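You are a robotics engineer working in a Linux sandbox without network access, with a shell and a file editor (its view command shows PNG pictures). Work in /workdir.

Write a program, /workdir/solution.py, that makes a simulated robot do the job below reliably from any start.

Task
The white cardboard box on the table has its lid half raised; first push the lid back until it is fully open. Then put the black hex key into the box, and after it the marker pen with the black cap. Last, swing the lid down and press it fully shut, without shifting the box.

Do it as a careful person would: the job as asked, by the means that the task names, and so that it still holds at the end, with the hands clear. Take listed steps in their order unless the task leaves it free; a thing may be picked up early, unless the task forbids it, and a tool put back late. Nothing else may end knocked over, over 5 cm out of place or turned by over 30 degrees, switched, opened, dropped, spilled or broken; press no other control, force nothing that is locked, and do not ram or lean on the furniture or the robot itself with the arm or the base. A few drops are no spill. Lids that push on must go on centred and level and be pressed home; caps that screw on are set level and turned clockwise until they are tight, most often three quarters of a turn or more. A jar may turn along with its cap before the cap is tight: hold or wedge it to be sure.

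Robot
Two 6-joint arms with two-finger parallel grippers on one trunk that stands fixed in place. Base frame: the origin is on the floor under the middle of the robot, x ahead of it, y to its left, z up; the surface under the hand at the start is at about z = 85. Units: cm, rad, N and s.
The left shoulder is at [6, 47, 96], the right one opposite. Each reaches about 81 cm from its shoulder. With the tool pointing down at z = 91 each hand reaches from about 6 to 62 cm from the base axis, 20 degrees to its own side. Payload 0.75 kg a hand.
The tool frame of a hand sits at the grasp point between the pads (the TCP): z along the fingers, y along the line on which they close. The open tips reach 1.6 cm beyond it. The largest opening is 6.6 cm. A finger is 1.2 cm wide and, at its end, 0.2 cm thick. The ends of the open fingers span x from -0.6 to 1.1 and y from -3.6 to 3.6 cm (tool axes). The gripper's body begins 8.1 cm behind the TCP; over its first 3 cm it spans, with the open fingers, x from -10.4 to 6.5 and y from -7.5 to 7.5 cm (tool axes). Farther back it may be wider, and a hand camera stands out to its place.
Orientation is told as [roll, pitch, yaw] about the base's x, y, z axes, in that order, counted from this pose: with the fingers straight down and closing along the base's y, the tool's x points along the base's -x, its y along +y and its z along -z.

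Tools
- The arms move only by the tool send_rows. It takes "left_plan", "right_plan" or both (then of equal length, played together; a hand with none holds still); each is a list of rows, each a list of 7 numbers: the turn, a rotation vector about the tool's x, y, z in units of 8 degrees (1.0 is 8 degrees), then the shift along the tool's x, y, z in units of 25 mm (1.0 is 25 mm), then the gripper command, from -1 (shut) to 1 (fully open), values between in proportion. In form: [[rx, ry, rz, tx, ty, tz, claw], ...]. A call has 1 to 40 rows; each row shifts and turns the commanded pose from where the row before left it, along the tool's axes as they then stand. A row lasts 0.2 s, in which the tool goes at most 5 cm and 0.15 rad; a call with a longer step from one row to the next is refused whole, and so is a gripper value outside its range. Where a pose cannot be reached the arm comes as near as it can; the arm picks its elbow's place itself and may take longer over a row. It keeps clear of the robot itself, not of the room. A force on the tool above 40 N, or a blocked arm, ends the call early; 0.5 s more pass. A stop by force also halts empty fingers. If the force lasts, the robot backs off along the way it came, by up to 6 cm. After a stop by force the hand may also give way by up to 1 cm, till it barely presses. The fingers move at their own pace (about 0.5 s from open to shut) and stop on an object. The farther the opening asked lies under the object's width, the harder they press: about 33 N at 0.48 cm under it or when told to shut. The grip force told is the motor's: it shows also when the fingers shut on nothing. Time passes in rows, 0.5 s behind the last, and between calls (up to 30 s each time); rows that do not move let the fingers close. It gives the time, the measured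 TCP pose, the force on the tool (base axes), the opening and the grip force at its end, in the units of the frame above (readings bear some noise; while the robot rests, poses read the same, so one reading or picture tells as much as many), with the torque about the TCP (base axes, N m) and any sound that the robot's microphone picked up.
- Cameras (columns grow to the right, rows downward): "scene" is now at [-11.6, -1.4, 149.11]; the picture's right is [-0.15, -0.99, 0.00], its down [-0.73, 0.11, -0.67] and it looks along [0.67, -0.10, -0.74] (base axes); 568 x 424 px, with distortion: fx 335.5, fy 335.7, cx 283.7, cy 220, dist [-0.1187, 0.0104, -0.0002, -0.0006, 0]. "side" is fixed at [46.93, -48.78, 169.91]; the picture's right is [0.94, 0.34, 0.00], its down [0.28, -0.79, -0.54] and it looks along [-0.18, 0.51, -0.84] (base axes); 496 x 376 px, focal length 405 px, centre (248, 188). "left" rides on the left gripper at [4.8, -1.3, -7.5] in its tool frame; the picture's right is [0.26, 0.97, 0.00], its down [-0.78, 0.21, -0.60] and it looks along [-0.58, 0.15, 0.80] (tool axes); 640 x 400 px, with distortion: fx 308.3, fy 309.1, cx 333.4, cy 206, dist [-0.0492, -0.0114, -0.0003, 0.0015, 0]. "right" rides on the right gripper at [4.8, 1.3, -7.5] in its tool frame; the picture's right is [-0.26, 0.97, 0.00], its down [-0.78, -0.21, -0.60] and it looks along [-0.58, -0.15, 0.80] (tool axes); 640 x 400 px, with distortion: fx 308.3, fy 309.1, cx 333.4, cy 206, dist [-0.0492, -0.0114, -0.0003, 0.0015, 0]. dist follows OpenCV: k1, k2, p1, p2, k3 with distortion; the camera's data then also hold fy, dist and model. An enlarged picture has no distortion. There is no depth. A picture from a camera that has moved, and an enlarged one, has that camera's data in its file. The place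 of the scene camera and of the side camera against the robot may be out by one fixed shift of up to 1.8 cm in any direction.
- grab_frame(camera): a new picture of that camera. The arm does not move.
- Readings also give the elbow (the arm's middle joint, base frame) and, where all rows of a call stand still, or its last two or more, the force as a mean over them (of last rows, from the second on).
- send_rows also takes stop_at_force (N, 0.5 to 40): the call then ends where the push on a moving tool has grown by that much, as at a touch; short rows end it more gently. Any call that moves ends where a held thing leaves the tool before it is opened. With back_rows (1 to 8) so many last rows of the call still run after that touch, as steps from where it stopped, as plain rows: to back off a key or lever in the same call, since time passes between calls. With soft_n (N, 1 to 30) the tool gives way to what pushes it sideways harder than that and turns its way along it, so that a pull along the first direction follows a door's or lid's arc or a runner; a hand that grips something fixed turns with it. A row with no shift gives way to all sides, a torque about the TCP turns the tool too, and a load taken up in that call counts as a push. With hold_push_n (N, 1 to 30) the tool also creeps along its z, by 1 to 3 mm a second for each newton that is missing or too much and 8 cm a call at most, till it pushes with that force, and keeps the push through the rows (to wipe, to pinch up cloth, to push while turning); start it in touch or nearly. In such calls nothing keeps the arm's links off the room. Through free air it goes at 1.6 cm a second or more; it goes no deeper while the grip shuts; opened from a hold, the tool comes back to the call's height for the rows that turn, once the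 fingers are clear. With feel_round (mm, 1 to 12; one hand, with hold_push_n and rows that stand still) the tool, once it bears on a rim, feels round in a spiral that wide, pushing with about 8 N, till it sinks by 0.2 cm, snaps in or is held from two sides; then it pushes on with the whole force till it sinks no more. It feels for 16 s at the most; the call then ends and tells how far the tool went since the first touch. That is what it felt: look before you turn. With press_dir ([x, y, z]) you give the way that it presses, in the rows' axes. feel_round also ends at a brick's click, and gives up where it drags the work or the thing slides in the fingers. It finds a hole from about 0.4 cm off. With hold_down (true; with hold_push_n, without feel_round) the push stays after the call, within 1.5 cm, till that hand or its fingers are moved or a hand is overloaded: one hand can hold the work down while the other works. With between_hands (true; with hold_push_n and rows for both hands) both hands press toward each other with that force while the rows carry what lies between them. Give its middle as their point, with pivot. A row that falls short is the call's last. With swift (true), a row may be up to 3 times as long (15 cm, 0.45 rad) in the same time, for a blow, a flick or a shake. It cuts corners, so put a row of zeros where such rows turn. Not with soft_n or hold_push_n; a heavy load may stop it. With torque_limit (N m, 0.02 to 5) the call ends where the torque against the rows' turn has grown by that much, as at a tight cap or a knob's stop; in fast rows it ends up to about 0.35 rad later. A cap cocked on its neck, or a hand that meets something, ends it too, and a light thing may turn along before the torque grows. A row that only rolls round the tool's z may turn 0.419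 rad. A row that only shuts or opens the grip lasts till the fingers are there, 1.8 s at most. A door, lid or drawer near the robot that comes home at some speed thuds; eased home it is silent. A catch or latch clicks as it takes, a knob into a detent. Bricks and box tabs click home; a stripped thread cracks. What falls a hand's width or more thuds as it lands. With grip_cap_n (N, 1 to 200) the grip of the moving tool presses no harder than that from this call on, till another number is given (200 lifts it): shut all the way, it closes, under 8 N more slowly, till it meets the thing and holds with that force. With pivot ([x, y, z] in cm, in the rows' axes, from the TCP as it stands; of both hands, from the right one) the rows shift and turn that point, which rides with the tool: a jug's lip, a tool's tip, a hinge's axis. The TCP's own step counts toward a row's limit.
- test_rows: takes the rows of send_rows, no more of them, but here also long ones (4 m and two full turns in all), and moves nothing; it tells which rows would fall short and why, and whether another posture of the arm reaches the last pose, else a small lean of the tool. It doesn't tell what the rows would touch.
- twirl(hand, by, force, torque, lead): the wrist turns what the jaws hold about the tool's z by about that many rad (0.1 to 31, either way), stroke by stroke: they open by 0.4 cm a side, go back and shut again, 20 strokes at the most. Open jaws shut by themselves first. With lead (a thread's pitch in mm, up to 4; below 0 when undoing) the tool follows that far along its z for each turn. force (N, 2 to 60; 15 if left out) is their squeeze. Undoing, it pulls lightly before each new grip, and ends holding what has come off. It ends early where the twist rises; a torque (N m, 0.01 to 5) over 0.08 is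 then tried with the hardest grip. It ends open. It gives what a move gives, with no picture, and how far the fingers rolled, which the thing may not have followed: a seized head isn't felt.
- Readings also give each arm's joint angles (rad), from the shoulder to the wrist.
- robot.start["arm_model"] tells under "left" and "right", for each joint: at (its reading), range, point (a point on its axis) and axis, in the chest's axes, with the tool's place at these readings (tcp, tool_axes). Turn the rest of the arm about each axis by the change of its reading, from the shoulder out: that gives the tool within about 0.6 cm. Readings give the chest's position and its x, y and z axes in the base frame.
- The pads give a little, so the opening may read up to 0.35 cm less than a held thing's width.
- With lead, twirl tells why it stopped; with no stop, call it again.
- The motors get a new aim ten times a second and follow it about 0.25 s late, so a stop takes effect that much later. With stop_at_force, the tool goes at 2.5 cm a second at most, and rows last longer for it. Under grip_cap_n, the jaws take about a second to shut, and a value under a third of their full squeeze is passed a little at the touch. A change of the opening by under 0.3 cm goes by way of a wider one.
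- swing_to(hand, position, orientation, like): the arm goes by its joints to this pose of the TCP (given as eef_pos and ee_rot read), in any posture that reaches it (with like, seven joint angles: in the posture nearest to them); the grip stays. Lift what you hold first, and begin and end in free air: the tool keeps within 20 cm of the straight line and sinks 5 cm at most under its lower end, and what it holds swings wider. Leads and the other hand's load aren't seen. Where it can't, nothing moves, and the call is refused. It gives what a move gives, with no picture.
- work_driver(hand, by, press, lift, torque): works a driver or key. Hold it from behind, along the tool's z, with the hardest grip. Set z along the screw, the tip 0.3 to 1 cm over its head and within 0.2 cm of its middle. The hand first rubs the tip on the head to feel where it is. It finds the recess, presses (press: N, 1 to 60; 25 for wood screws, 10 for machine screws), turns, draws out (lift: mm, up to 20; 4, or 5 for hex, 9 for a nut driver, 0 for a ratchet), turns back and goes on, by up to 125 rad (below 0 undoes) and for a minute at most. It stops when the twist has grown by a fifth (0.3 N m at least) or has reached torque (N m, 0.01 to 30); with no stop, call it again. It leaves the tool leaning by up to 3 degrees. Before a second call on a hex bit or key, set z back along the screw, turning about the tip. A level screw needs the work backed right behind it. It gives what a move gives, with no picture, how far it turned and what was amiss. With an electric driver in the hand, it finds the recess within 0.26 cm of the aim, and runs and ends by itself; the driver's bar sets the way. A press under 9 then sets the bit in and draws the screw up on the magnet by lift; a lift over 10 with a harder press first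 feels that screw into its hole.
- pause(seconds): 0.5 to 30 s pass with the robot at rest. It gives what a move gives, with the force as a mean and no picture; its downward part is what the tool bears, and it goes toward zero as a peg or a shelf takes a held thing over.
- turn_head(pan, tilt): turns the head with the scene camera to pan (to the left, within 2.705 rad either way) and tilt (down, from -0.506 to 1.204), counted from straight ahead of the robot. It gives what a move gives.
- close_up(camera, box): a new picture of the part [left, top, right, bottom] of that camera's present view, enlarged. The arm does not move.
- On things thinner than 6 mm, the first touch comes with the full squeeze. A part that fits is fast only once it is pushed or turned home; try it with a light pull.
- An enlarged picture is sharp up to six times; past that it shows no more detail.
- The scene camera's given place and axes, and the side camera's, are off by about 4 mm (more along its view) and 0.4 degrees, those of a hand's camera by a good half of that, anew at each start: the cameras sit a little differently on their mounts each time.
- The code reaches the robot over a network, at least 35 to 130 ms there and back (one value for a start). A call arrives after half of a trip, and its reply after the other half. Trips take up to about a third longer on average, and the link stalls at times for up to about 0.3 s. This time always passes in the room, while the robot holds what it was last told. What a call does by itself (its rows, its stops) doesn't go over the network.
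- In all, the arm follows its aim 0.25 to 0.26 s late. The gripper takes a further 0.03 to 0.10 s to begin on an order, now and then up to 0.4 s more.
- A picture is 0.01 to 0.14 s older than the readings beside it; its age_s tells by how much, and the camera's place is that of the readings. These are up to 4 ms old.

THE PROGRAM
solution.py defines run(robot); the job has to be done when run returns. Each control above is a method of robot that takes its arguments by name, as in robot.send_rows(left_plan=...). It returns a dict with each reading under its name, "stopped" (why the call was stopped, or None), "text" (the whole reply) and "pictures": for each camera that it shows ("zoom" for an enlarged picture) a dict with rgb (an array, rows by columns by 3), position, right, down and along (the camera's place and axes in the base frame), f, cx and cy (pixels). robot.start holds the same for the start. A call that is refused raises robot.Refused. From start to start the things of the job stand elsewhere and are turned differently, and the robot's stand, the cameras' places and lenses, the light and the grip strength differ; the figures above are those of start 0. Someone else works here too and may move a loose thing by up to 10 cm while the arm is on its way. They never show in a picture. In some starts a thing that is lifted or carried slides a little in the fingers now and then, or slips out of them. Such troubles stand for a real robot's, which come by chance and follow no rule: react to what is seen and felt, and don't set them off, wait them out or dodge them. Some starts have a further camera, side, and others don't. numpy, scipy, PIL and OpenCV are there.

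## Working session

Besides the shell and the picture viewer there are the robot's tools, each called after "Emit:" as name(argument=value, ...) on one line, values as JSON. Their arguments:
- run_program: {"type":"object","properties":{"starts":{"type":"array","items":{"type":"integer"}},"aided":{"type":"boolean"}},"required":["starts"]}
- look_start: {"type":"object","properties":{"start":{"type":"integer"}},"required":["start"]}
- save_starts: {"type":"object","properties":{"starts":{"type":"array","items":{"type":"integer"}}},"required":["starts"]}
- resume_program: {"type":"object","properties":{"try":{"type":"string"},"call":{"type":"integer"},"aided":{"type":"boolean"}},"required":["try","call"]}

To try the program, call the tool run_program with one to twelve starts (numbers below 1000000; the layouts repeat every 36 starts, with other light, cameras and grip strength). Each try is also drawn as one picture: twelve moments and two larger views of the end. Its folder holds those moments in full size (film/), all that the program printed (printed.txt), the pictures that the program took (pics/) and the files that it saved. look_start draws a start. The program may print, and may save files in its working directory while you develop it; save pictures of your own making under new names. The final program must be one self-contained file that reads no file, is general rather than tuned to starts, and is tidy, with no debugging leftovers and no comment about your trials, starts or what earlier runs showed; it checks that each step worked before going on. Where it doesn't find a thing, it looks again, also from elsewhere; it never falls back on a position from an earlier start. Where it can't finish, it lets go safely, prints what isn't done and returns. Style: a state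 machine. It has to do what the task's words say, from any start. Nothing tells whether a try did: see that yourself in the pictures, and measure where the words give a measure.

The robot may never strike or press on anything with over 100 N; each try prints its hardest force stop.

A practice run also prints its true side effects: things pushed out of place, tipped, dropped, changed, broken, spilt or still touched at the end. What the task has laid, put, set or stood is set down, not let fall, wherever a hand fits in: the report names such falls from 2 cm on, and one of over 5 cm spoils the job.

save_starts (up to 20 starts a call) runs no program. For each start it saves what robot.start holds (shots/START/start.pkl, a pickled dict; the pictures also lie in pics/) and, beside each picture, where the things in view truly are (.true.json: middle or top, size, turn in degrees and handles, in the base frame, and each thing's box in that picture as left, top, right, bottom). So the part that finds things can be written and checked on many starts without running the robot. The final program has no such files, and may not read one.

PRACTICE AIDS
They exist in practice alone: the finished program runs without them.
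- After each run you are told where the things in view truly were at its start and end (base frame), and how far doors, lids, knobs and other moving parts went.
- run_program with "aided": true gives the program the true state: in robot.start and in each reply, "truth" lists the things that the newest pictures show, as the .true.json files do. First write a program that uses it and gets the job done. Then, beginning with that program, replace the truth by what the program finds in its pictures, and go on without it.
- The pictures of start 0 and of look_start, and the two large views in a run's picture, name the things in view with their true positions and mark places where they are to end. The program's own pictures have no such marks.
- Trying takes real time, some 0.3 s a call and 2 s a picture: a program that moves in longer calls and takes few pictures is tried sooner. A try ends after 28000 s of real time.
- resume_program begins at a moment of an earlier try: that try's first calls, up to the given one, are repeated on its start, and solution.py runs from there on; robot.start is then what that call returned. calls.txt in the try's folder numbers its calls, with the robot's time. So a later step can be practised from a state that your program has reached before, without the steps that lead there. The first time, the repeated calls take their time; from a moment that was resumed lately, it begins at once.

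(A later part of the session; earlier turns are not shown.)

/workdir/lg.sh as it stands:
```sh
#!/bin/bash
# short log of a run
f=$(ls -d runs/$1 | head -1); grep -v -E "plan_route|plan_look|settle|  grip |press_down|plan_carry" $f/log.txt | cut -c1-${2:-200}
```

Emit:
run_program(starts=[6,7,12,11], aided=true)

```text
start 6: the program ran to its end; ended at 662 s after 435 calls; force stops 0; side effects: none; picture: runs/015_start6/film.png
truly, at the start (base frame, cm): box lid middle [45.2, 6.0, 99.7], turned to 74.9 degrees (shut 0.0, open 150.0); hex key middle [54.9, -5.9, 85.2], turned 166.0 degrees; toy box middle [41.3, 6.2, 89.3], turned -92.0 degrees; marker pen middle [46.6, -32.7, 85.9], turned 93.0 degrees; front right wheel middle [57.9, -12.7, 89.7], turned to 0.0 degrees (shut 0.0, open 360.0); front left wheel middle [42.3, 42.5, 87.8], turned to 0.1 degrees (shut 0.0, open 360.0); car roof middle [48.2, 46.1, 93.3], turned -90.0 degrees; car roof middle [64.7, -9.4, 94.1], turned -35.0 degrees
truly, at the end (base frame, cm): box lid middle [52.2, 5.8, 96.9], turned to 150.0 degrees (shut 0.0, open 150.0); hex key middle [54.9, -5.9, 85.2], turned 166.0 degrees; toy box middle [41.3, 6.2, 89.3], turned -92.0 degrees; marker pen middle [46.6, -32.7, 85.9], turned 93.0 degrees; car roof middle [48.2, 46.1, 93.3], turned -90.0 degrees; car roof middle [45.4, 59.9, 93.3], turned -91.0 degrees; front left wheel middle [42.3, 42.5, 87.8], turned to 0.1 degrees (shut 0.0, open 360.0); front left wheel middle [39.5, 56.3, 87.8], turned to 0.1 degrees (shut 0.0, open 360.0); toy car middle [46.9, 46.1, 90.4], turned -90.0 degrees; toy car middle [44.1, 59.9, 90.4], turned -91.0 degrees; rear left wheel middle [49.3, 56.2, 89.4], turned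 to 0.1 degrees (shut 0.0, open 360.0); rear left wheel middle [52.2, 42.4, 89.4], turned to 0.1 degrees (shut 0.0, open 360.0); front left wheel middle [55.6, 56.1, 90.5], turned to 0.3 degrees (shut 0.0, open 360.0); front left wheel middle [58.5, 42.5, 90.5], turned to 0.3 degrees (shut 0.0, open 360.0); car roof middle [61.5, 59.7, 95.9], turned -91.0 degrees; car roof middle [64.3, 46.1, 95.9], turned -90.0 degrees
truly, parts that move: box lid turns from 0 (shut) to 150 (open) degrees: 74.9 at the start, 74.9 to 150 on the way, 150 at the end; front right wheel turns from 0 (shut) to 360 (open) degrees: 0 at the start, 0 to 0 on the way, 0 at the end; front left wheel turns from 0 (shut) to 360 (open) degrees: 0.1 at the start, 0 to 0.1 on the way, 0.1 at the end; front left wheel turns from 0 (shut) to 360 (open) degrees: 0.1 at the start, 0.1 to 0.1 on the way, 0.1 at the end; rear left wheel turns from 0 (shut) to 360 (open) degrees: 0.1 at the start, 0 to 0.1 on the way, 0.1 at the end; front left wheel turns from 0 (shut) to 360 (open) degrees: 0.1 at the start, 0.1 to 0.1 on the way, 0.1 at the end; front left wheel turns from 0 (shut) to 360 (open) degrees: 0.3 at the start, 0.3 to 0.3 on the way, 0.3 at the end; rear left wheel turns from 0 (shut) to 360 (open) degrees: 0.1 at the start, 0.1 to 0.1 on the way, 0.1 at the end
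FETCH: the hex key is not where it was
Giving up after too many tries at OPEN.
Not done: putting the hex key into the box, putting the marker pen into the box, pressing the lid shut.

start 7: the program ran to its end; ended at 1380 s after 822 calls; force stops 0; side effects: none; picture: runs/015_start7/film.png
truly, at the start (base frame, cm): box lid middle [43.5, 9.8, 99.7], turned to 74.9 degrees (shut 0.0, open 150.0); hex key middle [44.0, -4.1, 85.2], turned 82.0 degrees; toy box middle [43.0, 13.7, 89.3], turned -172.0 degrees; marker pen middle [36.7, -33.5, 85.9], turned 83.0 degrees; front left wheel middle [42.3, 32.5, 87.8], turned to 0.1 degrees (shut 0.0, open 360.0); bonnet screw middle [43.5, 36.2, 90.7], turned -90.0 degrees; car roof middle [48.2, 36.1, 93.3], turned -90.0 degrees; toy car middle [46.9, 36.2, 90.4], turned -90.0 degrees; rear left wheel middle [52.2, 32.4, 89.4], turned to 0.1 degrees (shut 0.0, open 360.0); front right wheel middle [57.9, -22.7, 89.7], turned to 0.0 degrees (shut 0.0, open 360.0); bonnet screw middle [61.8, -23.5, 92.3], turned -35.0 degrees; front left wheel middle [39.4, 46.3, 87.8], turned to 0.1 degrees (shut 0.0, open 360.0); car roof middle [64.7, -19.4, 94.1], turned -35.0 degrees; roof screw middle [65.1, -18.8, 94.2], turned -35.0 degrees; front left wheel middle [58.5, 32.5, 90.5], turned to 0.3 degrees (shut 0.0, open 360.0)
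truly, at the end (base frame, cm): box lid middle [42.2, 15.8, 93.6], turned to -0.0 degrees (shut 0.0, open 150.0); hex key middle [44.8, 16.5, 85.6], turned -12.0 degrees; toy box middle [42.2, 15.2, 89.3], turned -180.0 degrees; marker pen middle [42.0, 14.6, 86.6], turned 13.0 degrees; car roof middle [45.4, 49.9, 93.3], turned -91.0 degrees; front left wheel middle [39.4, 46.3, 87.8], turned to 0.1 degrees (shut 0.0, open 360.0); toy car middle [44.1, 49.9, 90.4], turned -91.0 degrees; bonnet screw middle [43.5, 36.2, 90.7], turned -90.0 degrees; car roof middle [48.2, 36.1, 93.3], turned -90.0 degrees; roof screw middle [48.8, 36.1, 93.5], turned -90.0 degrees; rear left wheel middle [49.3, 46.2, 89.4], turned to 0.1 degrees (shut 0.0, open 360.0); toy car middle [46.9, 36.2, 90.4], turned -90.0 degrees; front left wheel middle [42.3, 32.5, 87.8], turned to 0.1 degrees (shut 0.0, open 360.0); front left wheel middle [55.6, 46.1, 90.5], turned to 0.3 degrees (shut 0.0, open 360.0); car roof middle [61.5, 49.7, 95.9], turned -91.0 degrees; rear left wheel middle [52.2, 32.4, 89.4], turned to 0.1 degrees (shut 0.0, open 360.0)
truly, parts that move: box lid turns from 0 (shut) to 150 (open) degrees: 74.9 at the start, -0 to 150 on the way, -0 at the end; front left wheel turns from 0 (shut) to 360 (open) degrees: 0.1 at the start, 0.1 to 0.1 on the way, 0.1 at the end; rear left wheel turns from 0 (shut) to 360 (open) degrees: 0.1 at the start, 0.1 to 0.1 on the way, 0.1 at the end; front right wheel turns from 0 (shut) to 360 (open) degrees: 0 at the start, 0 to 0 on the way, 0 at the end; front left wheel turns from 0 (shut) to 360 (open) degrees: 0.1 at the start, 0.1 to 0.1 on the way, 0.1 at the end; front left wheel turns from 0 (shut) to 360 (open) degrees: 0.3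 at the start, 0.3 to 0.3 on the way, 0.3 at the end; rear left wheel turns from 0 (shut) to 360 (open) degrees: 0.1 at the start, 0.1 to 0.1 on the way, 0.1 at the end; rear left wheel turns from 0 (shut) to 360 (open) degrees: 0.1 at the start, 0.1 to 0.1 on the way, 0.1 at the end
FETCH: the hex key is no longer under the hand
FETCH: the hex key is not where it was
FETCH: the hex key is not where it was
FETCH: the hex key is not where it was
FETCH: no clear way for the right hand
FETCH: no clear way for the right hand
FETCH: the hex key is not where it was
FETCH: the right hand does not rest on the table
FETCH: the left hand does not rest on the table
FETCH: the fingers missed the hex key
FETCH: the left hand does not rest on the table
The hex key lies in the box.
The marker pen lies in the box.
Done: key and pen are in the box, its lid is shut.

start 12: the program ran to its end; ended at 772 s after 469 calls; force stops 0; side effects: hex key was let fall 2 cm into its place; picture: runs/015_start12/film.png
truly, at the start (base frame, cm): box lid middle [48.4, 8.5, 99.7], turned to 74.9 degrees (shut 0.0, open 150.0); hex key middle [54.2, -6.9, 85.2], turned 7.0 degrees; toy box middle [52.3, 8.2, 89.3], turned 86.0 degrees; marker pen middle [54.0, -25.9, 85.9], turned 14.0 degrees; car roof middle [50.4, 49.9, 93.3], turned -91.0 degrees; toy car middle [49.1, 49.9, 90.4], turned -91.0 degrees; front left wheel middle [44.4, 46.3, 87.8], turned to 0.1 degrees (shut 0.0, open 360.0); rear right wheel middle [54.4, 53.5, 89.4], turned to 0.1 degrees (shut 0.0, open 360.0); rear left wheel middle [54.3, 46.2, 89.4], turned to 0.1 degrees (shut 0.0, open 360.0); front right wheel middle [60.8, 53.5, 90.5], turned to 0.3 degrees (shut 0.0, open 360.0)
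truly, at the end (base frame, cm): box lid middle [52.8, 8.1, 93.6], turned to -0.0 degrees (shut 0.0, open 150.0); hex key middle [53.1, 4.6, 85.6], turned -122.0 degrees; toy box middle [52.2, 8.1, 89.3], turned 86.0 degrees; marker pen middle [52.0, 9.7, 86.5], turned -91.0 degrees; car roof middle [50.4, 49.9, 93.3], turned -91.0 degrees; front left wheel middle [44.4, 46.3, 87.8], turned to 0.1 degrees (shut 0.0, open 360.0); toy car middle [49.1, 49.9, 90.4], turned -91.0 degrees; car roof middle [53.2, 36.1, 93.3], turned -90.0 degrees; roof screw middle [53.8, 36.1, 93.5], turned -90.0 degrees; front left wheel middle [47.3, 32.5, 87.8], turned to 0.1 degrees (shut 0.0, open 360.0); rear left wheel middle [54.3, 46.2, 89.4], turned to 0.1 degrees (shut 0.0, open 360.0); toy car middle [51.9, 36.2, 90.4], turned -90.0 degrees; bonnet screw middle [61.8, 49.8, 93.3], turned -91.0 degrees; front left wheel middle [60.6, 46.1, 90.5], turned to 0.3 degrees (shut 0.0, open 360.0); rear left wheel middle [57.2, 32.4, 89.4], turned to 0.1 degrees (shut 0.0, open 360.0); car roof middle [66.5, 49.7, 95.9], turned -91.0 degrees
truly, parts that move: box lid turns from 0 (shut) to 150 (open) degrees: 74.9 at the start, -0 to 150 on the way, -0 at the end; front left wheel turns from 0 (shut) to 360 (open) degrees: 0.1 at the start, 0 to 0.1 on the way, 0 at the end; rear right wheel turns from 0 (shut) to 360 (open) degrees: 0.1 at the start, 0 to 0.1 on the way, 0 at the end; rear left wheel turns from 0 (shut) to 360 (open) degrees: 0.1 at the start, 0 to 0.1 on the way, 0.1 at the end; front right wheel turns from 0 (shut) to 360 (open) degrees: 0.3 at the start, 0 to 0.3 on the way, 0 at the end; front left wheel turns from 0 (shut) to 360 (open) degrees: 0.1 at the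 start, 0.1 to 0.1 on the way, 0.1 at the end; front left wheel turns from 0 (shut) to 360 (open) degrees: 0.1 at the start, 0.1 to 0.1 on the way, 0.1 at the end; rear left wheel turns from 0 (shut) to 360 (open) degrees: 0.1 at the start, 0.1 to 0.1 on the way, 0.1 at the end
The hex key lies in the box.
The marker pen lies in the box.
Done: key and pen are in the box, its lid is shut.

start 11: the program ran to its end; ended at 1422 s after 885 calls; force stops 0; side effects: hex key on the floor; hex key was dropped, not set down; hex key was let fall 87 cm into its place; picture: runs/015_start11/film.png
truly, at the start (base frame, cm): box lid middle [53.0, 6.6, 99.7], turned to 74.9 degrees (shut 0.0, open 150.0); hex key middle [51.9, -28.1, 85.2], turned 1.0 degrees; toy box middle [54.9, 10.0, 89.3], turned 151.0 degrees; marker pen middle [49.1, -33.6, 85.9], turned -172.0 degrees; front right wheel middle [44.6, 53.7, 87.8], turned to 0.1 degrees (shut 0.0, open 360.0); car roof middle [50.4, 49.9, 93.3], turned -91.0 degrees; toy car middle [49.1, 49.9, 90.4], turned -91.0 degrees; front left wheel middle [44.4, 46.3, 87.8], turned to 0.1 degrees (shut 0.0, open 360.0); rear right wheel middle [54.5, 53.5, 89.4], turned to 0.1 degrees (shut 0.0, open 360.0); rear left wheel middle [54.3, 46.1, 89.4], turned to 0.1 degrees (shut 0.0, open 360.0); front right wheel middle [60.8, 53.5, 90.5], turned to 0.3 degrees (shut 0.0, open 360.0); car roof middle [53.2, 36.1, 93.3], turned -90.0 degrees
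truly, at the end (base frame, cm): box lid middle [48.7, 2.7, 96.9], turned to 150.0 degrees (shut 0.0, open 150.0); hex key middle [10.6, 24.0, 0.2], turned 173.0 degrees; toy box middle [55.3, 11.4, 89.3], turned 143.0 degrees; marker pen middle [40.0, -9.7, 86.0], turned 106.0 degrees; car roof middle [50.4, 49.9, 93.3], turned -91.0 degrees; front left wheel middle [44.4, 46.3, 87.8], turned to 0.1 degrees (shut 0.0, open 360.0); toy car middle [49.1, 49.9, 90.4], turned -91.0 degrees; car roof middle [53.2, 36.1, 93.3], turned -90.0 degrees; rear left wheel middle [54.3, 46.1, 89.4], turned to 0.1 degrees (shut 0.0, open 360.0); front left wheel middle [47.3, 32.5, 87.8], turned to 0.1 degrees (shut 0.0, open 360.0); toy car middle [51.9, 36.1, 90.4], turned -90.0 degrees; front left wheel middle [60.6, 46.1, 90.5], turned to 0.3 degrees (shut 0.0, open 360.0); rear left wheel middle [57.2, 32.4, 89.4], turned to 0.1 degrees (shut 0.0, open 360.0); car roof middle [66.5, 49.7, 95.9], turned -91.0 degrees; toy car middle [65.2, 49.7, 93.0], turned -91.0 degrees
truly, parts that move: box lid turns from 0 (shut) to 150 (open) degrees: 74.9 at the start, 74.9 to 150 on the way, 150 at the end; front right wheel turns from 0 (shut) to 360 (open) degrees: 0.1 at the start, 0.1 to 0.1 on the way, 0.1 at the end; front left wheel turns from 0 (shut) to 360 (open) degrees: 0.1 at the start, 0 to 0.1 on the way, 0.1 at the end; rear right wheel turns from 0 (shut) to 360 (open) degrees: 0.1 at the start, 0 to 0.1 on the way, 0 at the end; rear left wheel turns from 0 (shut) to 360 (open) degrees: 0.1 at the start, 0 to 0.1 on the way, 0.1 at the end; front right wheel turns from 0 (shut) to 360 (open) degrees: 0.3 at the start, 0.3 to 0.3 on the way, 0.3 at the end; front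 right wheel turns from 0 (shut) to 360 (open) degrees: 0.1 at the start, 0 to 0.1 on the way, 0 at the end; front left wheel turns from 0 (shut) to 360 (open) degrees: 0.1 at the start, 0.1 to 0.1 on the way, 0.1 at the end
FETCH: the left hand does not rest on the table
SET_DOWN: no clear way for the left hand
SET_DOWN: the left arm stopped: stopped in row 4 (left hand): the held thing left the tool; the commanded pose is now the measured one
FETCH: the fingers missed the hex key
FETCH: the hex key is no longer under the hand
FETCH: the fingers missed the hex key
FETCH: the fingers missed the hex key
FETCH: the fingers missed the hex key
FETCH: the fingers missed the hex key
FETCH: the fingers missed the hex key
FETCH: the hex key is not where it was
FETCH: the fingers missed the hex key
FETCH: the hex key is not where it was
FETCH: the fingers missed the hex key
FETCH: the fingers missed the hex key
Giving up after too many tries at FETCH.
Not done: putting the hex key into the box, putting the marker pen into the box, pressing the lid shut.
```

```bash
cd /workdir; ./lg.sh 015_start6 190 | grep -v -E "find marker|next_action|calibrate q" | head -70
```

```text
[  0     0s] start ========== cpu 0
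[  7    11s] survey ========== cpu 0
[  9    11s]   measure_box box [42.61  7.29] yaw 268.1 lid 74.2 | err [1.31 1.09] 0.1 true lid 74.9 q 0.90 cam [-0.   -0.    0.    0.    0.    0.43] (0.2s)
[ 12    11s]   find None (4.9s)
[ 13    11s] search ========== cpu 9
[ 21    29s]   learn left saw [ 3.32 -0.67  1.61] [1.84 0.75 1.01] sd [0.17 0.27 0.14] [0.11 0.06 0.08] total [ 3.12 -0.76  1.6 ] [1.8  0.78 0.95] (0.0s)
[ 26    38s]   look_for hex key [56.35 -2.25] yaw 167 side 1 sc 1.00 | err [1.07 2.15] 1 z 85.2 (0.5s)
[ 26    38s] survey ========== cpu 15
[ 35    50s]   measure_box box [42.6   7.28] yaw 268.2 lid 74.2 | err [1.3  1.08] 0.2 true lid 74.9 q 0.89 cam [ 0. -0.  0.  0.  0.  0.] (0.2s)
[ 38    50s]   find None (4.8s)
[ 39    50s]   plan hex key lid 150 rr cost 4.04 grip [0.65 0.56 0.05 3.89] spot [ 41.92 -20.97] (20.0s)
[ 39    50s]   plan hex key lid 74 r'r cost 3.91 grip [0.66 0.53 0.05 2.55] spot [ 45.39 -14.14] (23.1s)
[ 39    50s]   plan marker pen lid 150 r cost 1.73 grip [ 0.14 -0.46 -0.07  1.03] spot [42.6   6.71] (1.9s)
[ 39    50s] open_lid ========== cpu 69
[ 39    50s]   plan_stroke left to 135 cost 0.30 open 0.0 n [-1.97  0.57 -0.13 -3.76  7.21  0.01  0.   -0.    0.03] (1.7s)
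[ 47    96s]   learn left saw [-0.77 -0.9   0.02] [-0.5   0.1  -0.35] sd [0.18 0.22 0.14] [0.08 0.06 0.08] total [ 2.6  -1.51  1.65] [1.6  0.77 0.78] (0.0s)
[ 74   132s] survey ========== cpu 76
[ 82   141s]   measure_box box [42.54  7.28] yaw 268.1 lid 151.9 | err [1.24 1.08] 0.1 true lid 150.0 q 0.84 cam [ 0. -0. -0.  0. -0.  0.] (0.2s)
[ 85   141s]   find hex key [ 47.36 -34.61] yaw 273 side 1 sc 0.87 | err [ -7.92 -30.21] 107 z 85.2 (4.8s)
[ 86   141s]   plan hex key lid 150 r cost 4.15 grip [0.49 0.08 0.18 2.51] spot [41.44  7.77] (12.5s)
[ 86   141s] fetch ========== cpu 98
[ 97   178s]   learn right saw [ 2.3   1.77 -1.21] [1.45 1.5  0.5 ] sd [0.21 0.31 0.14] [0.13 0.08 0.06] total [ 2.33  1.57 -1.15] [1.39 1.48 0.49] (0.0s)
[107   194s]   learn right saw [ 0.45 -0.82  0.18] [-0.51 -0.57 -0.65] sd [0.22 0.19 0.13] [0.07 0.09 0.09] total [ 1.49  1.21 -1.18] [0.9  1.23 0.33] (0.0s)
[113   203s]   look_for None (0.2s)
[113   203s] PRINT FETCH: the hex key is not where it was
[113   203s] recover ========== cpu 105
[113   203s] survey ========== cpu 105
[120   210s]   measure_box box [42.56  7.26] yaw 267.9 lid 105.8 | err [1.26 1.06] -0.1 true lid 150.0 q 0.78 cam [ 0. -0. -0.  0. -0.  0.] (0.3s)
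[123   210s]   find None (4.4s)
[124   210s] search ========== cpu 114
[131   229s]   look_for None (0.3s)
[137   237s]   look_for hex key [32.43 19.37] yaw 272 side -1 sc 0.73 | err [-22.09  26.78] 106 z 85.2 (0.5s)
[137   237s] survey ========== cpu 117
[144   246s]   measure_box box [42.57  7.27] yaw 267.8 lid 105.7 | err [1.27 1.07] -0.2 true lid 150.0 q 0.78 cam [ 0.  0. -0.  0. -0.  0.] (0.2s)
[147   246s]   find None (3.9s)
[148   246s] open_lid ========== cpu 125
[148   246s]   plan_stroke left to 135 cost 0.25 open 0.0 n [-0.07  0.68 -0.07 -4.23  7.45 -0.   -0.   -0.01  0.23] (1.3s)
[155   262s]   learn left saw [-0.36 -0.27 -0.07] [-0.25  0.32 -0.59] sd [0.27 0.2  0.2 ] [0.09 0.15 0.07] total [ 2.81 -1.34  1.58] [1.51 0.88 0.06] (0.0s)
[175   291s] survey ========== cpu 131
[183   299s]   measure_box box [42.57  7.27] yaw 267.9 lid 105.7 | err [1.27 1.07] -0.1 true lid 150.0 q 0.78 cam [-0.  0. -0.  0. -0.  0.] (0.2s)
[186   299s]   find None (4.3s)
[187   299s] open_lid ========== cpu 140
[187   299s]   plan_stroke left to 135 cost 0.24 open 0.0 n [-1.57  0.73 -0.01 -7.83  7.67  0.   -0.   -0.    0.63] (1.4s)
[196   320s]   learn left saw [-1.64 -1.08 -0.61] [-0.2   0.27 -0.35] sd [0.26 0.24 0.17] [0.12 0.13 0.1 ] total [ 1.75 -1.68  2.01] [1.3  0.99 0.32] (0.0s)
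[218   352s] survey ========== cpu 148
[226   360s]   measure_box box [42.56  7.27] yaw 267.8 lid 105.7 | err [1.26 1.07] -0.2 true lid 150.0 q 0.78 cam [ 0. -0. -0.  0. -0.  0.] (0.2s)
[229   360s]   find None (4.2s)
[230   360s] open_lid ========== cpu 156
[230   360s]   plan_stroke left to 135 cost 0.25 open 0.0 n [-1.65  0.73 -0.07 -2.86  7.68  0.   -0.   -0.01  0.4 ] (1.3s)
[240   382s]   learn left saw [-0.64 -0.7  -0.28] [-0.13  0.2  -0.17] sd [0.19 0.26 0.17] [0.1  0.08 0.06] total [ 1.29 -2.33  1.39] [1.24 0.94 0.53] (0.0s)
[260   410s] survey ========== cpu 163
[268   419s]   measure_box box [42.57  7.26] yaw 267.9 lid 105.7 | err [1.27 1.06] -0.1 true lid 150.0 q 0.78 cam [ 0.  0. -0.  0. -0.  0.] (0.2s)
[271   419s]   find None (4.8s)
[272   419s] open_lid ========== cpu 172
[272   419s]   plan_stroke left to 135 cost 0.24 open 0.0 n [-1.6   0.72 -0.02 -6.79  7.67 -0.01  0.   -0.    0.75] (1.5s)
[281   440s]   learn left saw [-0.8  -0.5  -0.47] [-0.06  0.19 -0.24] sd [0.22 0.24 0.15] [0.12 0.11 0.1 ] total [ 1.35 -2.03  1.84] [1.26 1.19 0.15] (0.0s)
[300   468s] survey ========== cpu 179
[308   476s]   measure_box box [42.57  7.27] yaw 267.9 lid 105.7 | err [1.27 1.07] -0.1 true lid 150.0 q 0.78 cam [ 0.  0. -0.  0. -0.  0.] (0.2s)
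[311   476s]   find None (4.9s)
[312   476s] open_lid ========== cpu 189
[312   476s]   plan_stroke left to 135 cost 0.24 open 0.0 n [-1.61  0.72 -0.04 -6.48  7.66  0.   -0.   -0.    0.87] (1.5s)
[323   503s]   learn left saw [-0.03 -0.34  0.14] [-0.25 -0.08  0.03] sd [0.24 0.26 0.15] [0.1  0.1  0.08] total [ 1.03 -2.35  1.12] [1.04 0.93 0.45] (0.0s)
[345   535s] survey ========== cpu 196
[353   544s]   measure_box box [42.57  7.27] yaw 267.9 lid 105.7 | err [1.27 1.07] -0.1 true lid 150.0 q 0.78 cam [ 0.  0. -0.  0. -0.  0.] (0.2s)
[356   544s]   find None (4.4s)
[357   544s] open_lid ========== cpu 205
[357   544s]   plan_stroke left to 135 cost 0.25 open 0.0 n [-0.02  0.66 -0.06 -7.14  7.41  0.    0.    0.    0.73] (1.5s)
[365   563s]   learn left saw [-0.59 -0.44 -0.39] [0.02 0.51 0.05] sd [0.27 0.23 0.17] [0.13 0.15 0.11] total [ 2.27 -1.14  1.27] [ 0.94  1.34 -0.44] (0.0s)
[385   592s] survey ========== cpu 213
[392   599s]   measure_box box [42.56  7.26] yaw 267.9 lid 105.7 | err [1.26 1.06] -0.1 true lid 150.0 q 0.78 cam [ 0. -0.  0.  0. -0.  0.] (0.2s)
```

```bash
cd /workdir && ./lg.sh 015_start7 170 | grep -v -E "find marker|next_action|calibrate q|recover|survey" | head -135
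```

```text
[  0     0s] start ========== cpu 0
[  9    11s]   measure_box box [44.21 12.15] yaw 187.7 lid 74.5 | err [ 1.21 -1.55] -0.3 true lid 74.9 q 0.85 cam [ 0.   -0.   -0.   -0.   -0.    0.34] (0.2s)
[ 10    11s]   find hex key [46.45 -5.94] yaw 82 side 1 sc 1.00 | err [ 0.92 -1.63] 0 z 85.2 (2.8s)
[ 11    11s]   plan hex key lid 150 rl cost 4.01 grip [ 0.12 -0.5   0.06  0.06] spot [ 39.72 -17.37] (21.2s)
[ 11    11s]   plan hex key lid 75 r'l cost 5.16 grip [ 0.01 -0.07 -0.03  0.42] spot [41.22 -7.56] (28.1s)
[ 11    11s]   plan marker pen lid 150 rl cost 3.32 grip [ 0.88  0.14 -0.02  0.04] spot [ 39.01 -14.84] (12.8s)
[ 11    11s]   plan marker pen lid 75 r'l cost 3.11 grip [ 0.78  0.02 -0.02  0.61] spot [ 38.67 -13.13] (9.8s)
[ 11    11s] open_lid ========== cpu 78
[ 11    11s]   plan_stroke left to 135 cost 0.29 open 0.0 n [ 0.75  0.03 -0.52  7.22  7.84 -0.01  0.02 -0.   -0.01] (1.5s)
[ 18    53s]   learn left saw [ 3.82 -0.07  2.77] [ 0.55 -2.88 -1.52] sd [0.43 0.26 0.21] [0.09 0.16 0.09] total [3.35 0.02 2.66] [ 0.57 -2.73 -1.49] (0.0s)
[ 27    67s]   learn left saw [-0.9  -1.01 -1.69] [0.41 0.02 0.65] sd [0.29 0.19 0.16] [0.08 0.12 0.1 ] total [2.55 1.75 0.39] [ 0.8  -2.71 -1.39] (0.0s)
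[ 58   108s]   measure_box box [44.23 12.29] yaw 188.0 lid 151.9 | err [ 1.23 -1.41] -0.0 true lid 150.0 q 0.75 cam [-0. -0. -0. -0. -0.  0.] (0.2s)
[ 59   108s]   find hex key [46.43 -5.99] yaw 83 side 1 sc 0.94 | err [ 0.9  -1.67] 1 z 85.2 (3.4s)
[ 60   108s]   plan hex key lid 150 rl cost 3.86 grip [ 0.57 -0.41  0.04  1.01] spot [ 42.67 -18.34] (21.8s)
[ 60   108s] fetch ========== cpu 117
[ 68   147s]   learn right saw [ 0.79  2.14 -2.67] [ 0.9  -1.14  1.4 ] sd [0.48 0.25 0.15] [0.1  0.19 0.1 ] total [ 0.96  2.02 -2.58] [ 0.88 -1.19  1.35] (0.0s)
[ 75   157s]   look_for hex key [45.87 -5.21] yaw 83 side 1 sc 0.97 | err [ 0.33 -0.9 ] 1 z 85.2 (0.3s)
[ 81   167s]   still_lies False hex key [45.87 -5.21] yaw 83 side 1 sc 0.65 | err [ 0.73 -6.45] -1 z 85.2 (0.0s)
[ 81   167s] PRINT FETCH: the hex key is no longer under the hand
[ 92   180s]   measure_box box [44.22 12.31] yaw 188.0 lid 152.0 | err [ 1.22 -1.39] 0.0 true lid 150.0 q 0.75 cam [-0.  0. -0.  0. -0.  0.] (0.2s)
[ 95   180s]   find None (3.9s)
[ 96   180s]   plan hex key lid 150 rl cost 3.33 grip [ 0.7  -0.59  0.    1.89] spot [ 40.29 -17.14] (19.8s)
[ 96   180s] fetch ========== cpu 152
[104   218s]   look_for hex key [31.95 -0.56] yaw 276 side -1 sc 0.63 | err [-10.11  -2.13] -168 z 85.2 (0.3s)
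[104   218s] PRINT FETCH: the hex key is not where it was
[113   229s]   measure_box box [44.23 12.29] yaw 188.1 lid 151.7 | err [ 1.23 -1.41] 0.1 true lid 150.0 q 0.74 cam [-0.  0. -0. -0. -0.  0.] (0.2s)
[116   229s]   find None (4.3s)
[117   229s]   plan hex key lid 150 l cost 1.36 grip [0.72 0.17 0.02 2.68] spot [46.04 10.6 ] (3.8s)
[117   229s] fetch ========== cpu 165
[126   252s]   learn left saw [ 1.    0.43 -0.97] [-0.25  0.22  0.74] sd [0.33 0.33 0.15] [0.16 0.16 0.07] total [2.66 0.97 0.69] [ 0.6  -2.64 -0.98] (0.0s)
[138   273s]   look_for None (0.4s)
[138   273s] PRINT FETCH: the hex key is not where it was
[147   285s]   measure_box box [44.23 12.29] yaw 188.0 lid 151.9 | err [ 1.23 -1.41] -0.0 true lid 150.0 q 0.75 cam [-0.  0. -0. -0. -0.  0.] (0.2s)
[150   285s]   find hex key [ -0.3  -39.93] yaw 224 side 1 sc 0.72 | err [-45.45 -41.16] 140 z 85.2 (4.9s)
[151   285s]   plan hex key lid 150 rl cost 2.99 grip [ 0.65 -0.48  0.03  1.95] spot [ 41.42 -16.97] (12.2s)
[151   285s] fetch ========== cpu 191
[157   314s]   look_for None (0.2s)
[157   314s] PRINT FETCH: the hex key is not where it was
[164   321s]   measure_box box [44.23 12.29] yaw 188.0 lid 152.0 | err [ 1.23 -1.41] -0.0 true lid 150.0 q 0.74 cam [-0. -0. -0. -0. -0.  0.] (0.2s)
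[167   321s]   find hex key [ -0.3  -39.96] yaw 225 side 1 sc 0.76 | err [-45.44 -41.2 ] 141 z 85.2 (4.7s)
[168   321s]   plan hex key lid 150 rl cost 2.97 grip [0.78 0.48 0.08 0.79] spot [ 39.94 -16.26] (11.4s)
[168   321s] fetch ========== cpu 212
[168   321s] PRINT FETCH: no clear way for the right hand
[170   321s]   measure_box box [44.23 12.29] yaw 188.0 lid 151.9 | err [ 1.23 -1.41] 0.0 true lid 150.0 q 0.75 cam [-0.  0. -0. -0. -0. -0.] (0.2s)
[173   321s]   find hex key [ -0.31 -39.97] yaw 225 side 1 sc 0.77 | err [-45.45 -41.21] 141 z 85.2 (4.0s)
[174   321s]   plan hex key lid 150 rl cost 3.06 grip [ 0.56 -0.54 -0.02  0.72] spot [ 41.39 -17.7 ] (12.1s)
[174   321s] fetch ========== cpu 233
[174   321s] PRINT FETCH: no clear way for the right hand
[176   321s]   measure_box box [44.24 12.28] yaw 188.0 lid 151.9 | err [ 1.24 -1.42] -0.0 true lid 150.0 q 0.75 cam [-0. -0. -0. -0. -0.  0.] (0.2s)
[179   321s]   find hex key [ -0.35 -39.96] yaw 225 side 1 sc 0.76 | err [-45.49 -41.2 ] 141 z 85.2 (4.2s)
[180   321s]   plan hex key lid 150 rl cost 3.02 grip [ 0.05 -0.32  0.07  1.83] spot [ 41.3  -15.79] (11.7s)
[180   321s] fetch ========== cpu 254
[186   393s]   look_for None (0.2s)
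[186   393s] PRINT FETCH: the hex key is not where it was
[193   400s]   measure_box box [44.22 12.29] yaw 188.0 lid 151.9 | err [ 1.22 -1.41] -0.0 true lid 150.0 q 0.75 cam [-0.  0. -0. -0. -0. -0.] (0.2s)
[196   400s]   find None (4.1s)
[197   400s] search ========== cpu 263
[203   416s]   look_for None (0.2s)
[212   429s]   look_for None (0.2s)
[226   449s]   look_for hex key [46.38 -0.23] yaw 84 side 1 sc 0.98 | err [ 1.23 -1.47] 0 z 85.2 (0.7s)
[234   458s]   measure_box box [44.23 12.29] yaw 188.0 lid 152.0 | err [ 1.23 -1.41] 0.0 true lid 150.0 q 0.75 cam [-0.  0. -0. -0. -0. -0.] (0.2s)
[237   458s]   find None (5.0s)
[238   458s]   plan hex key lid 150 rl cost 4.66 grip [ 0.   -0.59  0.05  1.16] spot [ 41.93 -13.91] (20.9s)
[238   458s] fetch ========== cpu 298
[246   500s]   look_for hex key [45.19  0.96] yaw 86 side 1 sc 0.89 | err [ 0.05 -0.27] 2 z 85.2 (0.4s)
[252   510s]   still_lies True hex key [45.19  0.96] yaw 86 side 1 sc 0.87 | err [ 0.05 -0.27] 2 z 85.2 (0.0s)
[260   520s] PRINT FETCH: the right hand does not rest on the table
[273   536s]   measure_box box [44.24 12.29] yaw 188.0 lid 151.9 | err [ 1.24 -1.41] -0.0 true lid 150.0 q 0.75 cam [-0. -0. -0. -0. -0.  0.] (0.2s)
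[276   536s]   find hex key [43.25 -3.57] yaw 83 side 1 sc 0.88 | err [ 0.91 -1.69] 0 z 85.2 (4.4s)
[277   536s]   plan hex key lid 150 rl cost 3.53 grip [ 0.53 -0.58  0.03  1.94] spot [ 41.09 -17.73] (18.4s)
[277   536s] fetch ========== cpu 329
[285   574s]   look_for hex key [42.62 -2.33] yaw 83 side 1 sc 0.95 | err [ 0.28 -0.44] 0 z 85.2 (0.4s)
[291   584s]   still_lies True hex key [42.62 -2.33] yaw 83 side 1 sc 0.87 | err [ 0.28 -0.44] 0 z 85.2 (0.0s)
[295   590s]   touch_table right droop 1.36 raw 86.48 (0.0s)
[301   600s] set_down ========== cpu 333
[322   632s]   touch_table right droop 1.40 raw 86.67 (0.0s)
[338   652s]   measure_box box [44.24 12.29] yaw 188.0 lid 151.9 | err [ 1.24 -1.41] 0.0 true lid 150.0 q 0.75 cam [-0. -0. -0. -0. -0.  0.] (0.2s)
[339   652s]   find hex key [ 39.57 -17.65] yaw 316 side 1 sc 1.00 | err [ 0.86 -1.45] 1 z 85.2 (3.4s)
[340   652s]   plan hex key lid 150 l cost 1.78 grip [ 0.2  -0.57 -0.02  1.37] spot [45.06 11.49] (3.7s)
[340   652s] fetch ========== cpu 347
[351   677s]   learn left saw [-0.57  1.27  0.78] [ 0.43  0.92 -0.13] sd [0.3  0.33 0.15] [0.16 0.15 0.06] total [1.66 0.94 2.48] [ 0.88 -2.03 -0.78] (0.0s)
[359   689s]   look_for hex key [ 39.12 -19.27] yaw 314 side 1 sc 0.98 | err [ 0.42 -3.07] -1 z 85.2 (0.4s)
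[365   698s]   still_lies True hex key [ 39.12 -19.27] yaw 314 side 1 sc 0.97 | err [ 0.42 -3.07] -1 z 85.2 (0.0s)
[371   706s] PRINT FETCH: the left hand does not rest on the table
[390   732s]   measure_box box [43.47 13.44] yaw 180.1 lid 88.8 | err [ 1.17 -1.56] -0.9 true lid 89.0 q 0.82 cam [ 0. -0.  0. -0. -0.  0.] (0.2s)
[391   732s]   find hex key [ 39.31 -17.17] yaw 311 side 1 sc 1.00 | err [ 0.88 -1.35] -0 z 85.2 (3.5s)
[392   732s] open_lid ========== cpu 362
[392   732s]   plan_stroke left to 135 cost 0.24 open 0.0 n [-1.06  0.39 -0.38  6.63  9.54 -0.15  0.2   0.42  0.06] (1.9s)
[400   750s]   learn left saw [0.1  2.04 0.19] [ 0.27 -0.08  0.11] sd [0.25 0.19 0.15] [0.08 0.1  0.09] total [2.68 1.92 1.78] [ 0.81 -2.12 -0.45] (0.0s)
[429   788s]   measure_box box [43.52 13.5 ] yaw 180.2 lid 150.7 | err [ 1.22 -1.5 ] -0.8 true lid 150.0 q 0.74 cam [ 0. -0.  0.  0.  0.  0.] (0.2s)
[430   788s]   find hex key [ 39.3  -17.17] yaw 311 side 1 sc 1.00 | err [ 0.87 -1.35] -0 z 85.2 (3.6s)
[431   788s]   plan hex key lid 150 l cost 1.40 grip [ 0.2  -0.54 -0.03  1.11] spot [43.95 12.64] (4.4s)
[431   788s] fetch ========== cpu 381
[442   816s]   learn left saw [-1.38  0.77 -1.2 ] [0.18 0.39 0.26] sd [0.27 0.29 0.13] [0.13 0.12 0.05] total [1.77 2.34 1.32] [ 0.88 -1.93 -0.62] (0.0s)
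[450   828s]   look_for hex key [ 39.22 -18.09] yaw 310 side 1 sc 0.92 | err [ 0.79 -2.27] -1 z 85.2 (0.5s)
[459   839s]   still_lies True hex key [ 39.22 -18.09] yaw 310 side 1 sc 0.98 | err [ 0.79 -2.27] -1 z 85.2 (0.0s)
[467   850s]   touch_table left droop 0.42 raw 88.10 (0.0s)
[475   862s] PRINT FETCH: the fingers missed the hex key
[490   882s]   measure_box box [43.52 13.53] yaw 180.3 lid 151.0 | err [ 1.22 -1.47] -0.7 true lid 150.0 q 0.74 cam [ 0. -0. -0. -0. -0.  0.] (0.2s)
[491   882s]   find hex key [ 39.87 -15.64] yaw 310 side 1 sc 1.00 | err [ 0.96 -1.34] 0 z 85.2 (3.2s)
[492   882s]   plan hex key lid 150 l cost 1.41 grip [ 0.18 -0.49  0.02  1.5 ] spot [44.08 12.65] (4.3s)
[492   882s] fetch ========== cpu 400
[503   909s]   learn left saw [-1.33  1.12  0.11] [ 0.35  0.68 -0.06] sd [0.26 0.25 0.13] [0.09 0.09 0.03] total [1.25 2.62 2.06] [ 1.17 -1.4  -0.7 ] (0.0s)
[510   920s]   look_for hex key [ 40.05 -16.2 ] yaw 311 side 1 sc 0.92 | err [ 1.13 -1.9 ] 1 z 85.2 (0.4s)
[516   929s]   still_lies True hex key [ 40.05 -16.2 ] yaw 311 side 1 sc 0.87 | err [ 1.13 -1.9 ] 1 z 85.2 (0.0s)
[520   936s] PRINT FETCH: the left hand does not rest on the table
[536   958s]   measure_box box [43.52 13.51] yaw 180.1 lid 150.7 | err [ 1.22 -1.49] 0.1 true lid 150.0 q 0.74 cam [ 0. -0.  0. -0. -0.  0.] (0.2s)
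[537   958s]   find hex key [ 39.84 -15.61] yaw 310 side 1 sc 1.00 | err [ 0.93 -1.32] -0 z 85.2 (3.5s)
[538   958s]   plan hex key lid 150 l cost 1.45 grip [ 0.28 -0.53 -0.03  1.  ] spot [44.73 12.52] (4.4s)
[538   958s] fetch ========== cpu 419
[546   978s]   learn left saw [-1.46  0.2  -0.61] [-0.02  0.38  0.14] sd [0.28 0.22 0.16] [0.12 0.15 0.07] total [1.11 2.61 0.2 ] [ 0.98 -1.48 -0.31] (0.0s)
[553   989s]   look_for hex key [ 39.66 -15.82] yaw 309 side 1 sc 0.99 | err [ 0.75 -1.52] -1 z 85.2 (0.5s)
[561  1001s]   still_lies True hex key [ 39.66 -15.82] yaw 309 side 1 sc 0.90 | err [ 0.75 -1.52] -1 z 85.2 (0.0s)
[567  1010s]   touch_table left droop -0.37 raw 87.25 (0.0s)
[573  1019s] set_down ========== cpu 425
[605  1060s]   look_for hex key [45.93 13.06] yaw 348 side 1 sc 0.98 | err [ 1.35 -1.73] 0 z 85.6 (0.1s)
[605  1060s] PRINT The hex key lies in the box.
[612  1067s]   measure_box box [43.54 13.51] yaw 180.1 lid 150.7 | err [ 1.24 -1.49] 0.1 true lid 150.0 q 0.75 cam [ 0. -0.  0. -0. -0.  0.] (0.2s)
[613  1067s]   plan marker pen lid 150 rl cost 2.35 grip [ 0.54 -0.21 -0.03  0.46] spot [ 40.54 -11.91] (10.9s)
[613  1067s] fetch ========== cpu 443
[620  1091s]   look_for marker pen [ 36.87 -34.47] yaw 83 side 1 sc 0.96 | err [ 0.17 -0.97] 0 z 85.9 (0.3s)
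[627  1102s]   still_lies True marker pen [ 36.87 -34.47] yaw 83 side 1 sc 0.86 | err [ 0.17 -0.97] 0 z 85.9 (0.0s)
[631  1108s]   touch_table right droop 1.14 raw 86.85 (0.0s)
[637  1117s] set_down ========== cpu 447
[647  1131s]   touch_table right droop 1.37 raw 86.78 (0.0s)
[663  1151s]   measure_box box [43.54 13.51] yaw 180.2 lid 150.8 | err [ 1.24 -1.49] 0.2 true lid 150.0 q 0.75 cam [ 0. -0.  0. -0. -0.  0.] (0.2s)
[664  1151s]   plan marker pen lid 150 l cost 1.79 grip [ 0.64  0.44 -0.25  1.68] spot [43.43 12.99] (3.9s)
[664  1151s] fetch ========== cpu 457
[674  1171s]   learn left saw [-0.25  0.66 -0.3 ] [ 0.43  0.53 -0.02] sd [0.29 0.25 0.12] [0.09 0.11 0.04] total [0.87 2.63 2.54] [ 1.4  -0.84 -0.57] (0.0s)
[682  1184s]   look_for marker pen [ 40.79 -12.35] yaw 101 side 1 sc 0.91 | err [ 1.09 -1.75] 2 z 85.9 (0.3s)
[694  1202s]   still_lies True marker pen [ 40.79 -12.35] yaw 101 side 1 sc 0.89 | err [ 1.09 -1.75] 2 z 85.9 (0.0s)
[699  1210s]   touch_table left droop -0.38 raw 87.60 (0.0s)
[705  1219s] set_down ========== cpu 463
[737  1261s]   look_for marker pen [43.44 12.8 ] yaw 10 side 1 sc 0.87 | err [ 1.34 -1.5 ] -3 z 86.6 (0.2s)
[737  1261s] PRINT The marker pen lies in the box.
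```

```bash
cd /workdir && ./lg.sh 015_start11 175 | grep -v -E "find marker|next_action|calibrate q|recover|survey" | head -75
```

```text
[  0     0s] start ========== cpu 0
[  9    11s]   measure_box box [54.69  9.09] yaw 150.5 lid 75.2 | err [-0.21 -0.91] -0.5 true lid 74.9 q 0.87 cam [-0.   -0.    0.   -0.    0.    0.01] (0.2s)
[ 10    11s]   find hex key [ 50.9  -30.26] yaw 1 side 1 sc 1.00 | err [-1.02 -0.61] -0 z 85.2 (3.1s)
[ 11    11s]   plan hex key lid 150 rl cost 3.61 grip [ 0.69 -0.12 -0.01  0.55] spot [ 42.15 -14.14] (13.2s)
[ 11    11s]   plan hex key lid 75 r'l'l cost 3.85 grip [ 0.31 -0.17 -0.04  1.35] spot [45.64 -5.61] (18.7s)
[ 11    11s]   plan marker pen lid 150 rl cost 4.10 grip [ 0.53  0.1  -0.06  1.77] spot [ 42.4 -14.5] (12.7s)
[ 11    11s]   plan marker pen lid 75 r'l cost 3.06 grip [ 0.85  0.05 -0.04  1.24] spot [ 41.51 -11.75] (10.6s)
[ 11    11s] fetch ========== cpu 62
[ 20    56s]   learn right saw [ 2.28  0.44 -0.64] [-0.27 -1.08  0.64] sd [0.31 0.22 0.13] [0.1  0.14 0.08] total [ 2.13  0.5  -0.63] [-0.25 -1.03  0.65] (0.0s)
[ 28    70s]   look_for marker pen [ 49.41 -35.  ] yaw 189 side 1 sc 1.00 | err [ 0.31 -1.4 ] 1 z 85.9 (0.2s)
[ 35    80s]   still_lies True marker pen [ 49.41 -35.  ] yaw 189 side 1 sc 0.93 | err [ 0.31 -1.4 ] 1 z 85.9 (0.0s)
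[ 40    87s]   touch_table right droop 0.10 raw 86.68 (0.0s)
[ 46    95s] set_down ========== cpu 70
[ 56   111s]   touch_table right droop 0.13 raw 86.69 (0.0s)
[ 71   130s]   measure_box box [54.69  9.08] yaw 150.5 lid 75.1 | err [-0.21 -0.92] -0.5 true lid 74.9 q 0.86 cam [ 0. -0.  0.  0.  0.  0.] (0.2s)
[ 72   130s]   find hex key [ 50.92 -30.39] yaw 1 side 1 sc 1.00 | err [-1.01 -0.74] -0 z 85.2 (3.3s)
[ 75   130s]   plan marker pen lid 150 l cost 1.99 grip [ 0.89  0.41 -0.33  1.97] spot [55.05  8.31] (4.6s)
[ 75   130s] open_lid ========== cpu 86
[ 75   130s]   plan_stroke left to 135 cost 0.27 open 0.0 n [-2.12  0.1  -0.71  5.12  9.66  0.06  0.55  0.45  0.01] (2.0s)
[ 84   156s]   learn left saw [ 1.92 -1.91 -1.28] [-0.62 -1.62  1.18] sd [0.25 0.19 0.16] [0.07 0.09 0.08] total [ 1.71 -1.87 -1.26] [-0.61 -1.57  1.16] (0.0s)
[ 89   162s]   learn left saw [ 2.19 -0.71  0.06] [-0.22 -0.45  0.77] sd [0.23 0.19 0.14] [0.07 0.09 0.09] total [ 2.93 -2.41 -1.46] [-0.75 -1.8   1.57] (0.0s)
[122   206s]   measure_box box [54.64  9.16] yaw 150.5 lid 150.4 | err [-0.26 -0.84] -0.5 true lid 150.0 q 0.79 cam [ 0. -0.  0.  0.  0.  0.] (0.2s)
[123   206s]   find hex key [ 50.92 -30.31] yaw 0 side 1 sc 1.00 | err [-1.01 -0.66] -1 z 85.2 (2.9s)
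[126   206s]   plan hex key lid 150 rl cost 4.38 grip [0.1  0.01 0.11 0.59] spot [ 46.9  -13.05] (12.1s)
[126   206s] fetch ========== cpu 116
[133   235s]   look_for hex key [ 51.86 -30.67] yaw -0 side 1 sc 1.00 | err [-0.06 -1.02] -1 z 85.2 (0.3s)
[138   243s]   still_lies True hex key [ 51.86 -30.67] yaw -0 side 1 sc 0.87 | err [-0.06 -1.02] -1 z 85.2 (0.0s)
[143   250s]   touch_table right droop 0.08 raw 86.67 (0.0s)
[149   259s] set_down ========== cpu 120
[160   274s]   touch_table right droop 0.54 raw 87.01 (0.0s)
[174   292s]   measure_box box [54.63  9.15] yaw 150.5 lid 150.5 | err [-0.27 -0.85] -0.5 true lid 150.0 q 0.80 cam [ 0. -0.  0.  0. -0.  0.] (0.2s)
[175   292s]   find hex key [ 46.09 -12.81] yaw 341 side 1 sc 1.00 | err [-0.68 -0.75] 1 z 85.2 (3.0s)
[178   292s]   plan hex key lid 150 l cost 3.49 grip [ 0.44 -0.65 -0.17  0.39] spot [54.58  7.31] (20.3s)
[178   292s] fetch ========== cpu 151
[186   330s]   learn left saw [-1.64  1.34  0.12] [ 0.11  0.34 -0.42] sd [0.25 0.2  0.16] [0.09 0.12 0.07] total [ 1.92 -1.94 -1.17] [-0.76 -1.56  1.02] (0.0s)
[193   340s]   look_for hex key [ 48.41 -14.02] yaw 340 side 1 sc 0.99 | err [ 1.64 -1.96] 0 z 85.2 (0.3s)
[201   351s]   still_lies True hex key [ 48.41 -14.02] yaw 340 side 1 sc 0.89 | err [ 1.64 -1.96] 0 z 85.2 (0.0s)
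[206   359s] PRINT FETCH: the left hand does not rest on the table
[220   376s]   measure_box box [54.85  9.95] yaw 146.2 lid 150.4 | err [-0.25 -0.85] 0.2 true lid 150.0 q 0.77 cam [ 0. -0. -0.  0. -0.  0.] (0.2s)
[221   376s]   find hex key [ 45.9  -12.77] yaw 341 side 1 sc 1.00 | err [-0.87 -0.71] 1 z 85.2 (3.0s)
[224   376s]   plan hex key lid 150 l cost 3.42 grip [ 0.55 -0.65 -0.2   0.35] spot [55.81  9.  ] (19.3s)
[224   376s] fetch ========== cpu 185
[232   413s]   learn left saw [-1.35  0.57  0.09] [ 0.12  0.32 -0.06] sd [0.25 0.21 0.16] [0.1  0.12 0.08] total [ 1.39 -1.62 -1.04] [-0.71 -1.41  0.98] (0.0s)
[239   423s]   look_for hex key [ 48.01 -13.81] yaw 340 side 1 sc 0.98 | err [ 1.24 -1.76] -0 z 85.2 (0.3s)
[246   433s]   still_lies True hex key [ 48.01 -13.81] yaw 340 side 1 sc 0.91 | err [ 1.24 -1.76] -0 z 85.2 (0.0s)
[252   441s]   touch_table left droop 1.33 raw 86.78 (0.0s)
[258   450s] set_down ========== cpu 192
[258   450s] PRINT SET_DOWN: no clear way for the left hand
[273   470s]   measure_box box [54.87  9.98] yaw 146.0 lid 150.4 | err [-0.23 -0.82] 0.0 true lid 150.0 q 0.78 cam [ 0. -0. -0.  0.  0.  0.] (0.2s)
[273   470s]   plan hex key lid 150 l cost 0.70 grip [ 0.12 -0.65 -0.2   0.81] spot [53.35  9.35] (2.1s)
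[273   470s] set_down ========== cpu 198
[277   480s] TEXT heard: thud | stopped in row 4 (left hand): the held thing left the tool; the commanded pose is now the measured one
[277   480s] PRINT SET_DOWN: the left arm stopped: stopped in row 4 (left hand): the held thing left the tool; the commanded pose is now the measured one
[278   483s] TEXT heard: thud, thud, thud
[285   489s]   measure_box box [54.95  9.93] yaw 145.9 lid 150.4 | err [-0.25 -0.87] -0.1 true lid 150.0 q 0.78 cam [ 0. -0. -0. -0. -0.  0.] (0.2s)
[288   489s]   find hex key [ 36.45 -13.  ] yaw 88 side -1 sc 0.83 | err [ 26.04 -35.46] -85 z 0.2 (5.0s)
[291   489s]   plan hex key lid 150 l cost 4.05 grip [ 0.25  0.46 -0.18  1.11] spot [54.45 10.48] (20.6s)
[291   489s] fetch ========== cpu 230
[299   530s]   learn left saw [-0.65  0.21 -0.13] [ 0.08  0.12 -0.16] sd [0.24 0.21 0.15] [0.09 0.12 0.09] total [ 1.13 -1.5  -0.99] [-0.68 -1.39  0.91] (0.0s)
[305   540s]   look_for hex key [ 37.06 -12.34] yaw 91 side -1 sc 0.72 | err [ 26.65 -34.8 ] -82 z 0.2 (0.6s)
[311   549s]   still_lies True hex key [ 37.06 -12.34] yaw 91 side -1 sc 0.69 | err [ 26.65 -34.8 ] -82 z 0.2 (0.0s)
[319   558s]   touch_table left droop 0.88 raw 86.71 (0.0s)
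[326   570s] PRINT FETCH: the fingers missed the hex key
[338   583s]   measure_box box [54.95  9.92] yaw 145.9 lid 150.3 | err [-0.25 -0.88] -0.1 true lid 150.0 q 0.78 cam [ 0. -0. -0. -0. -0.  0.] (0.2s)
[341   583s]   find hex key [36.56 -0.38] yaw 269 side 1 sc 0.84 | err [ 25.77 -25.92] 96 z 0.2 (4.5s)
[344   583s]   plan hex key lid 150 l cost 2.16 grip [0.9  0.1  0.19 0.42] spot [54.17 11.84] (4.3s)
[344   583s] fetch ========== cpu 250
[356   613s]   learn left saw [-1.15  0.84 -0.93] [ 0.03  0.23 -0.48] sd [0.27 0.24 0.12] [0.08 0.09 0.05] total [ 0.82 -0.96 -1.35] [-0.65 -1.53  0.93] (0.0s)
[364   626s]   look_for hex key [37.02 -0.02] yaw 265 side 1 sc 0.78 | err [ 26.23 -25.56] 92 z 0.2 (0.6s)
[369   633s]   still_lies False hex key [37.02 -0.02] yaw 265 side 1 sc 0.57 | err [ 26.23 -25.56] 92 z 0.2 (0.0s)
[369   633s] PRINT FETCH: the hex key is no longer under the hand
[382   649s]   measure_box box [55.07 10.54] yaw 142.5 lid 150.5 | err [-0.23 -0.86] -0.5 true lid 150.0 q 0.78 cam [ 0. -0.  0.  0.  0.  0.] (0.2s)
[385   649s]   find hex key [ 36.48 -13.05] yaw 86 side -1 sc 0.83 | err [ 26.07 -35.51] -87 z 0.2 (4.4s)
[388   649s]   plan hex key lid 150 l cost 3.87 grip [ 0.54  0.48 -0.1   1.06] spot [55.92 10.8 ] (9.1s)
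[388   649s] fetch ========== cpu 275
```

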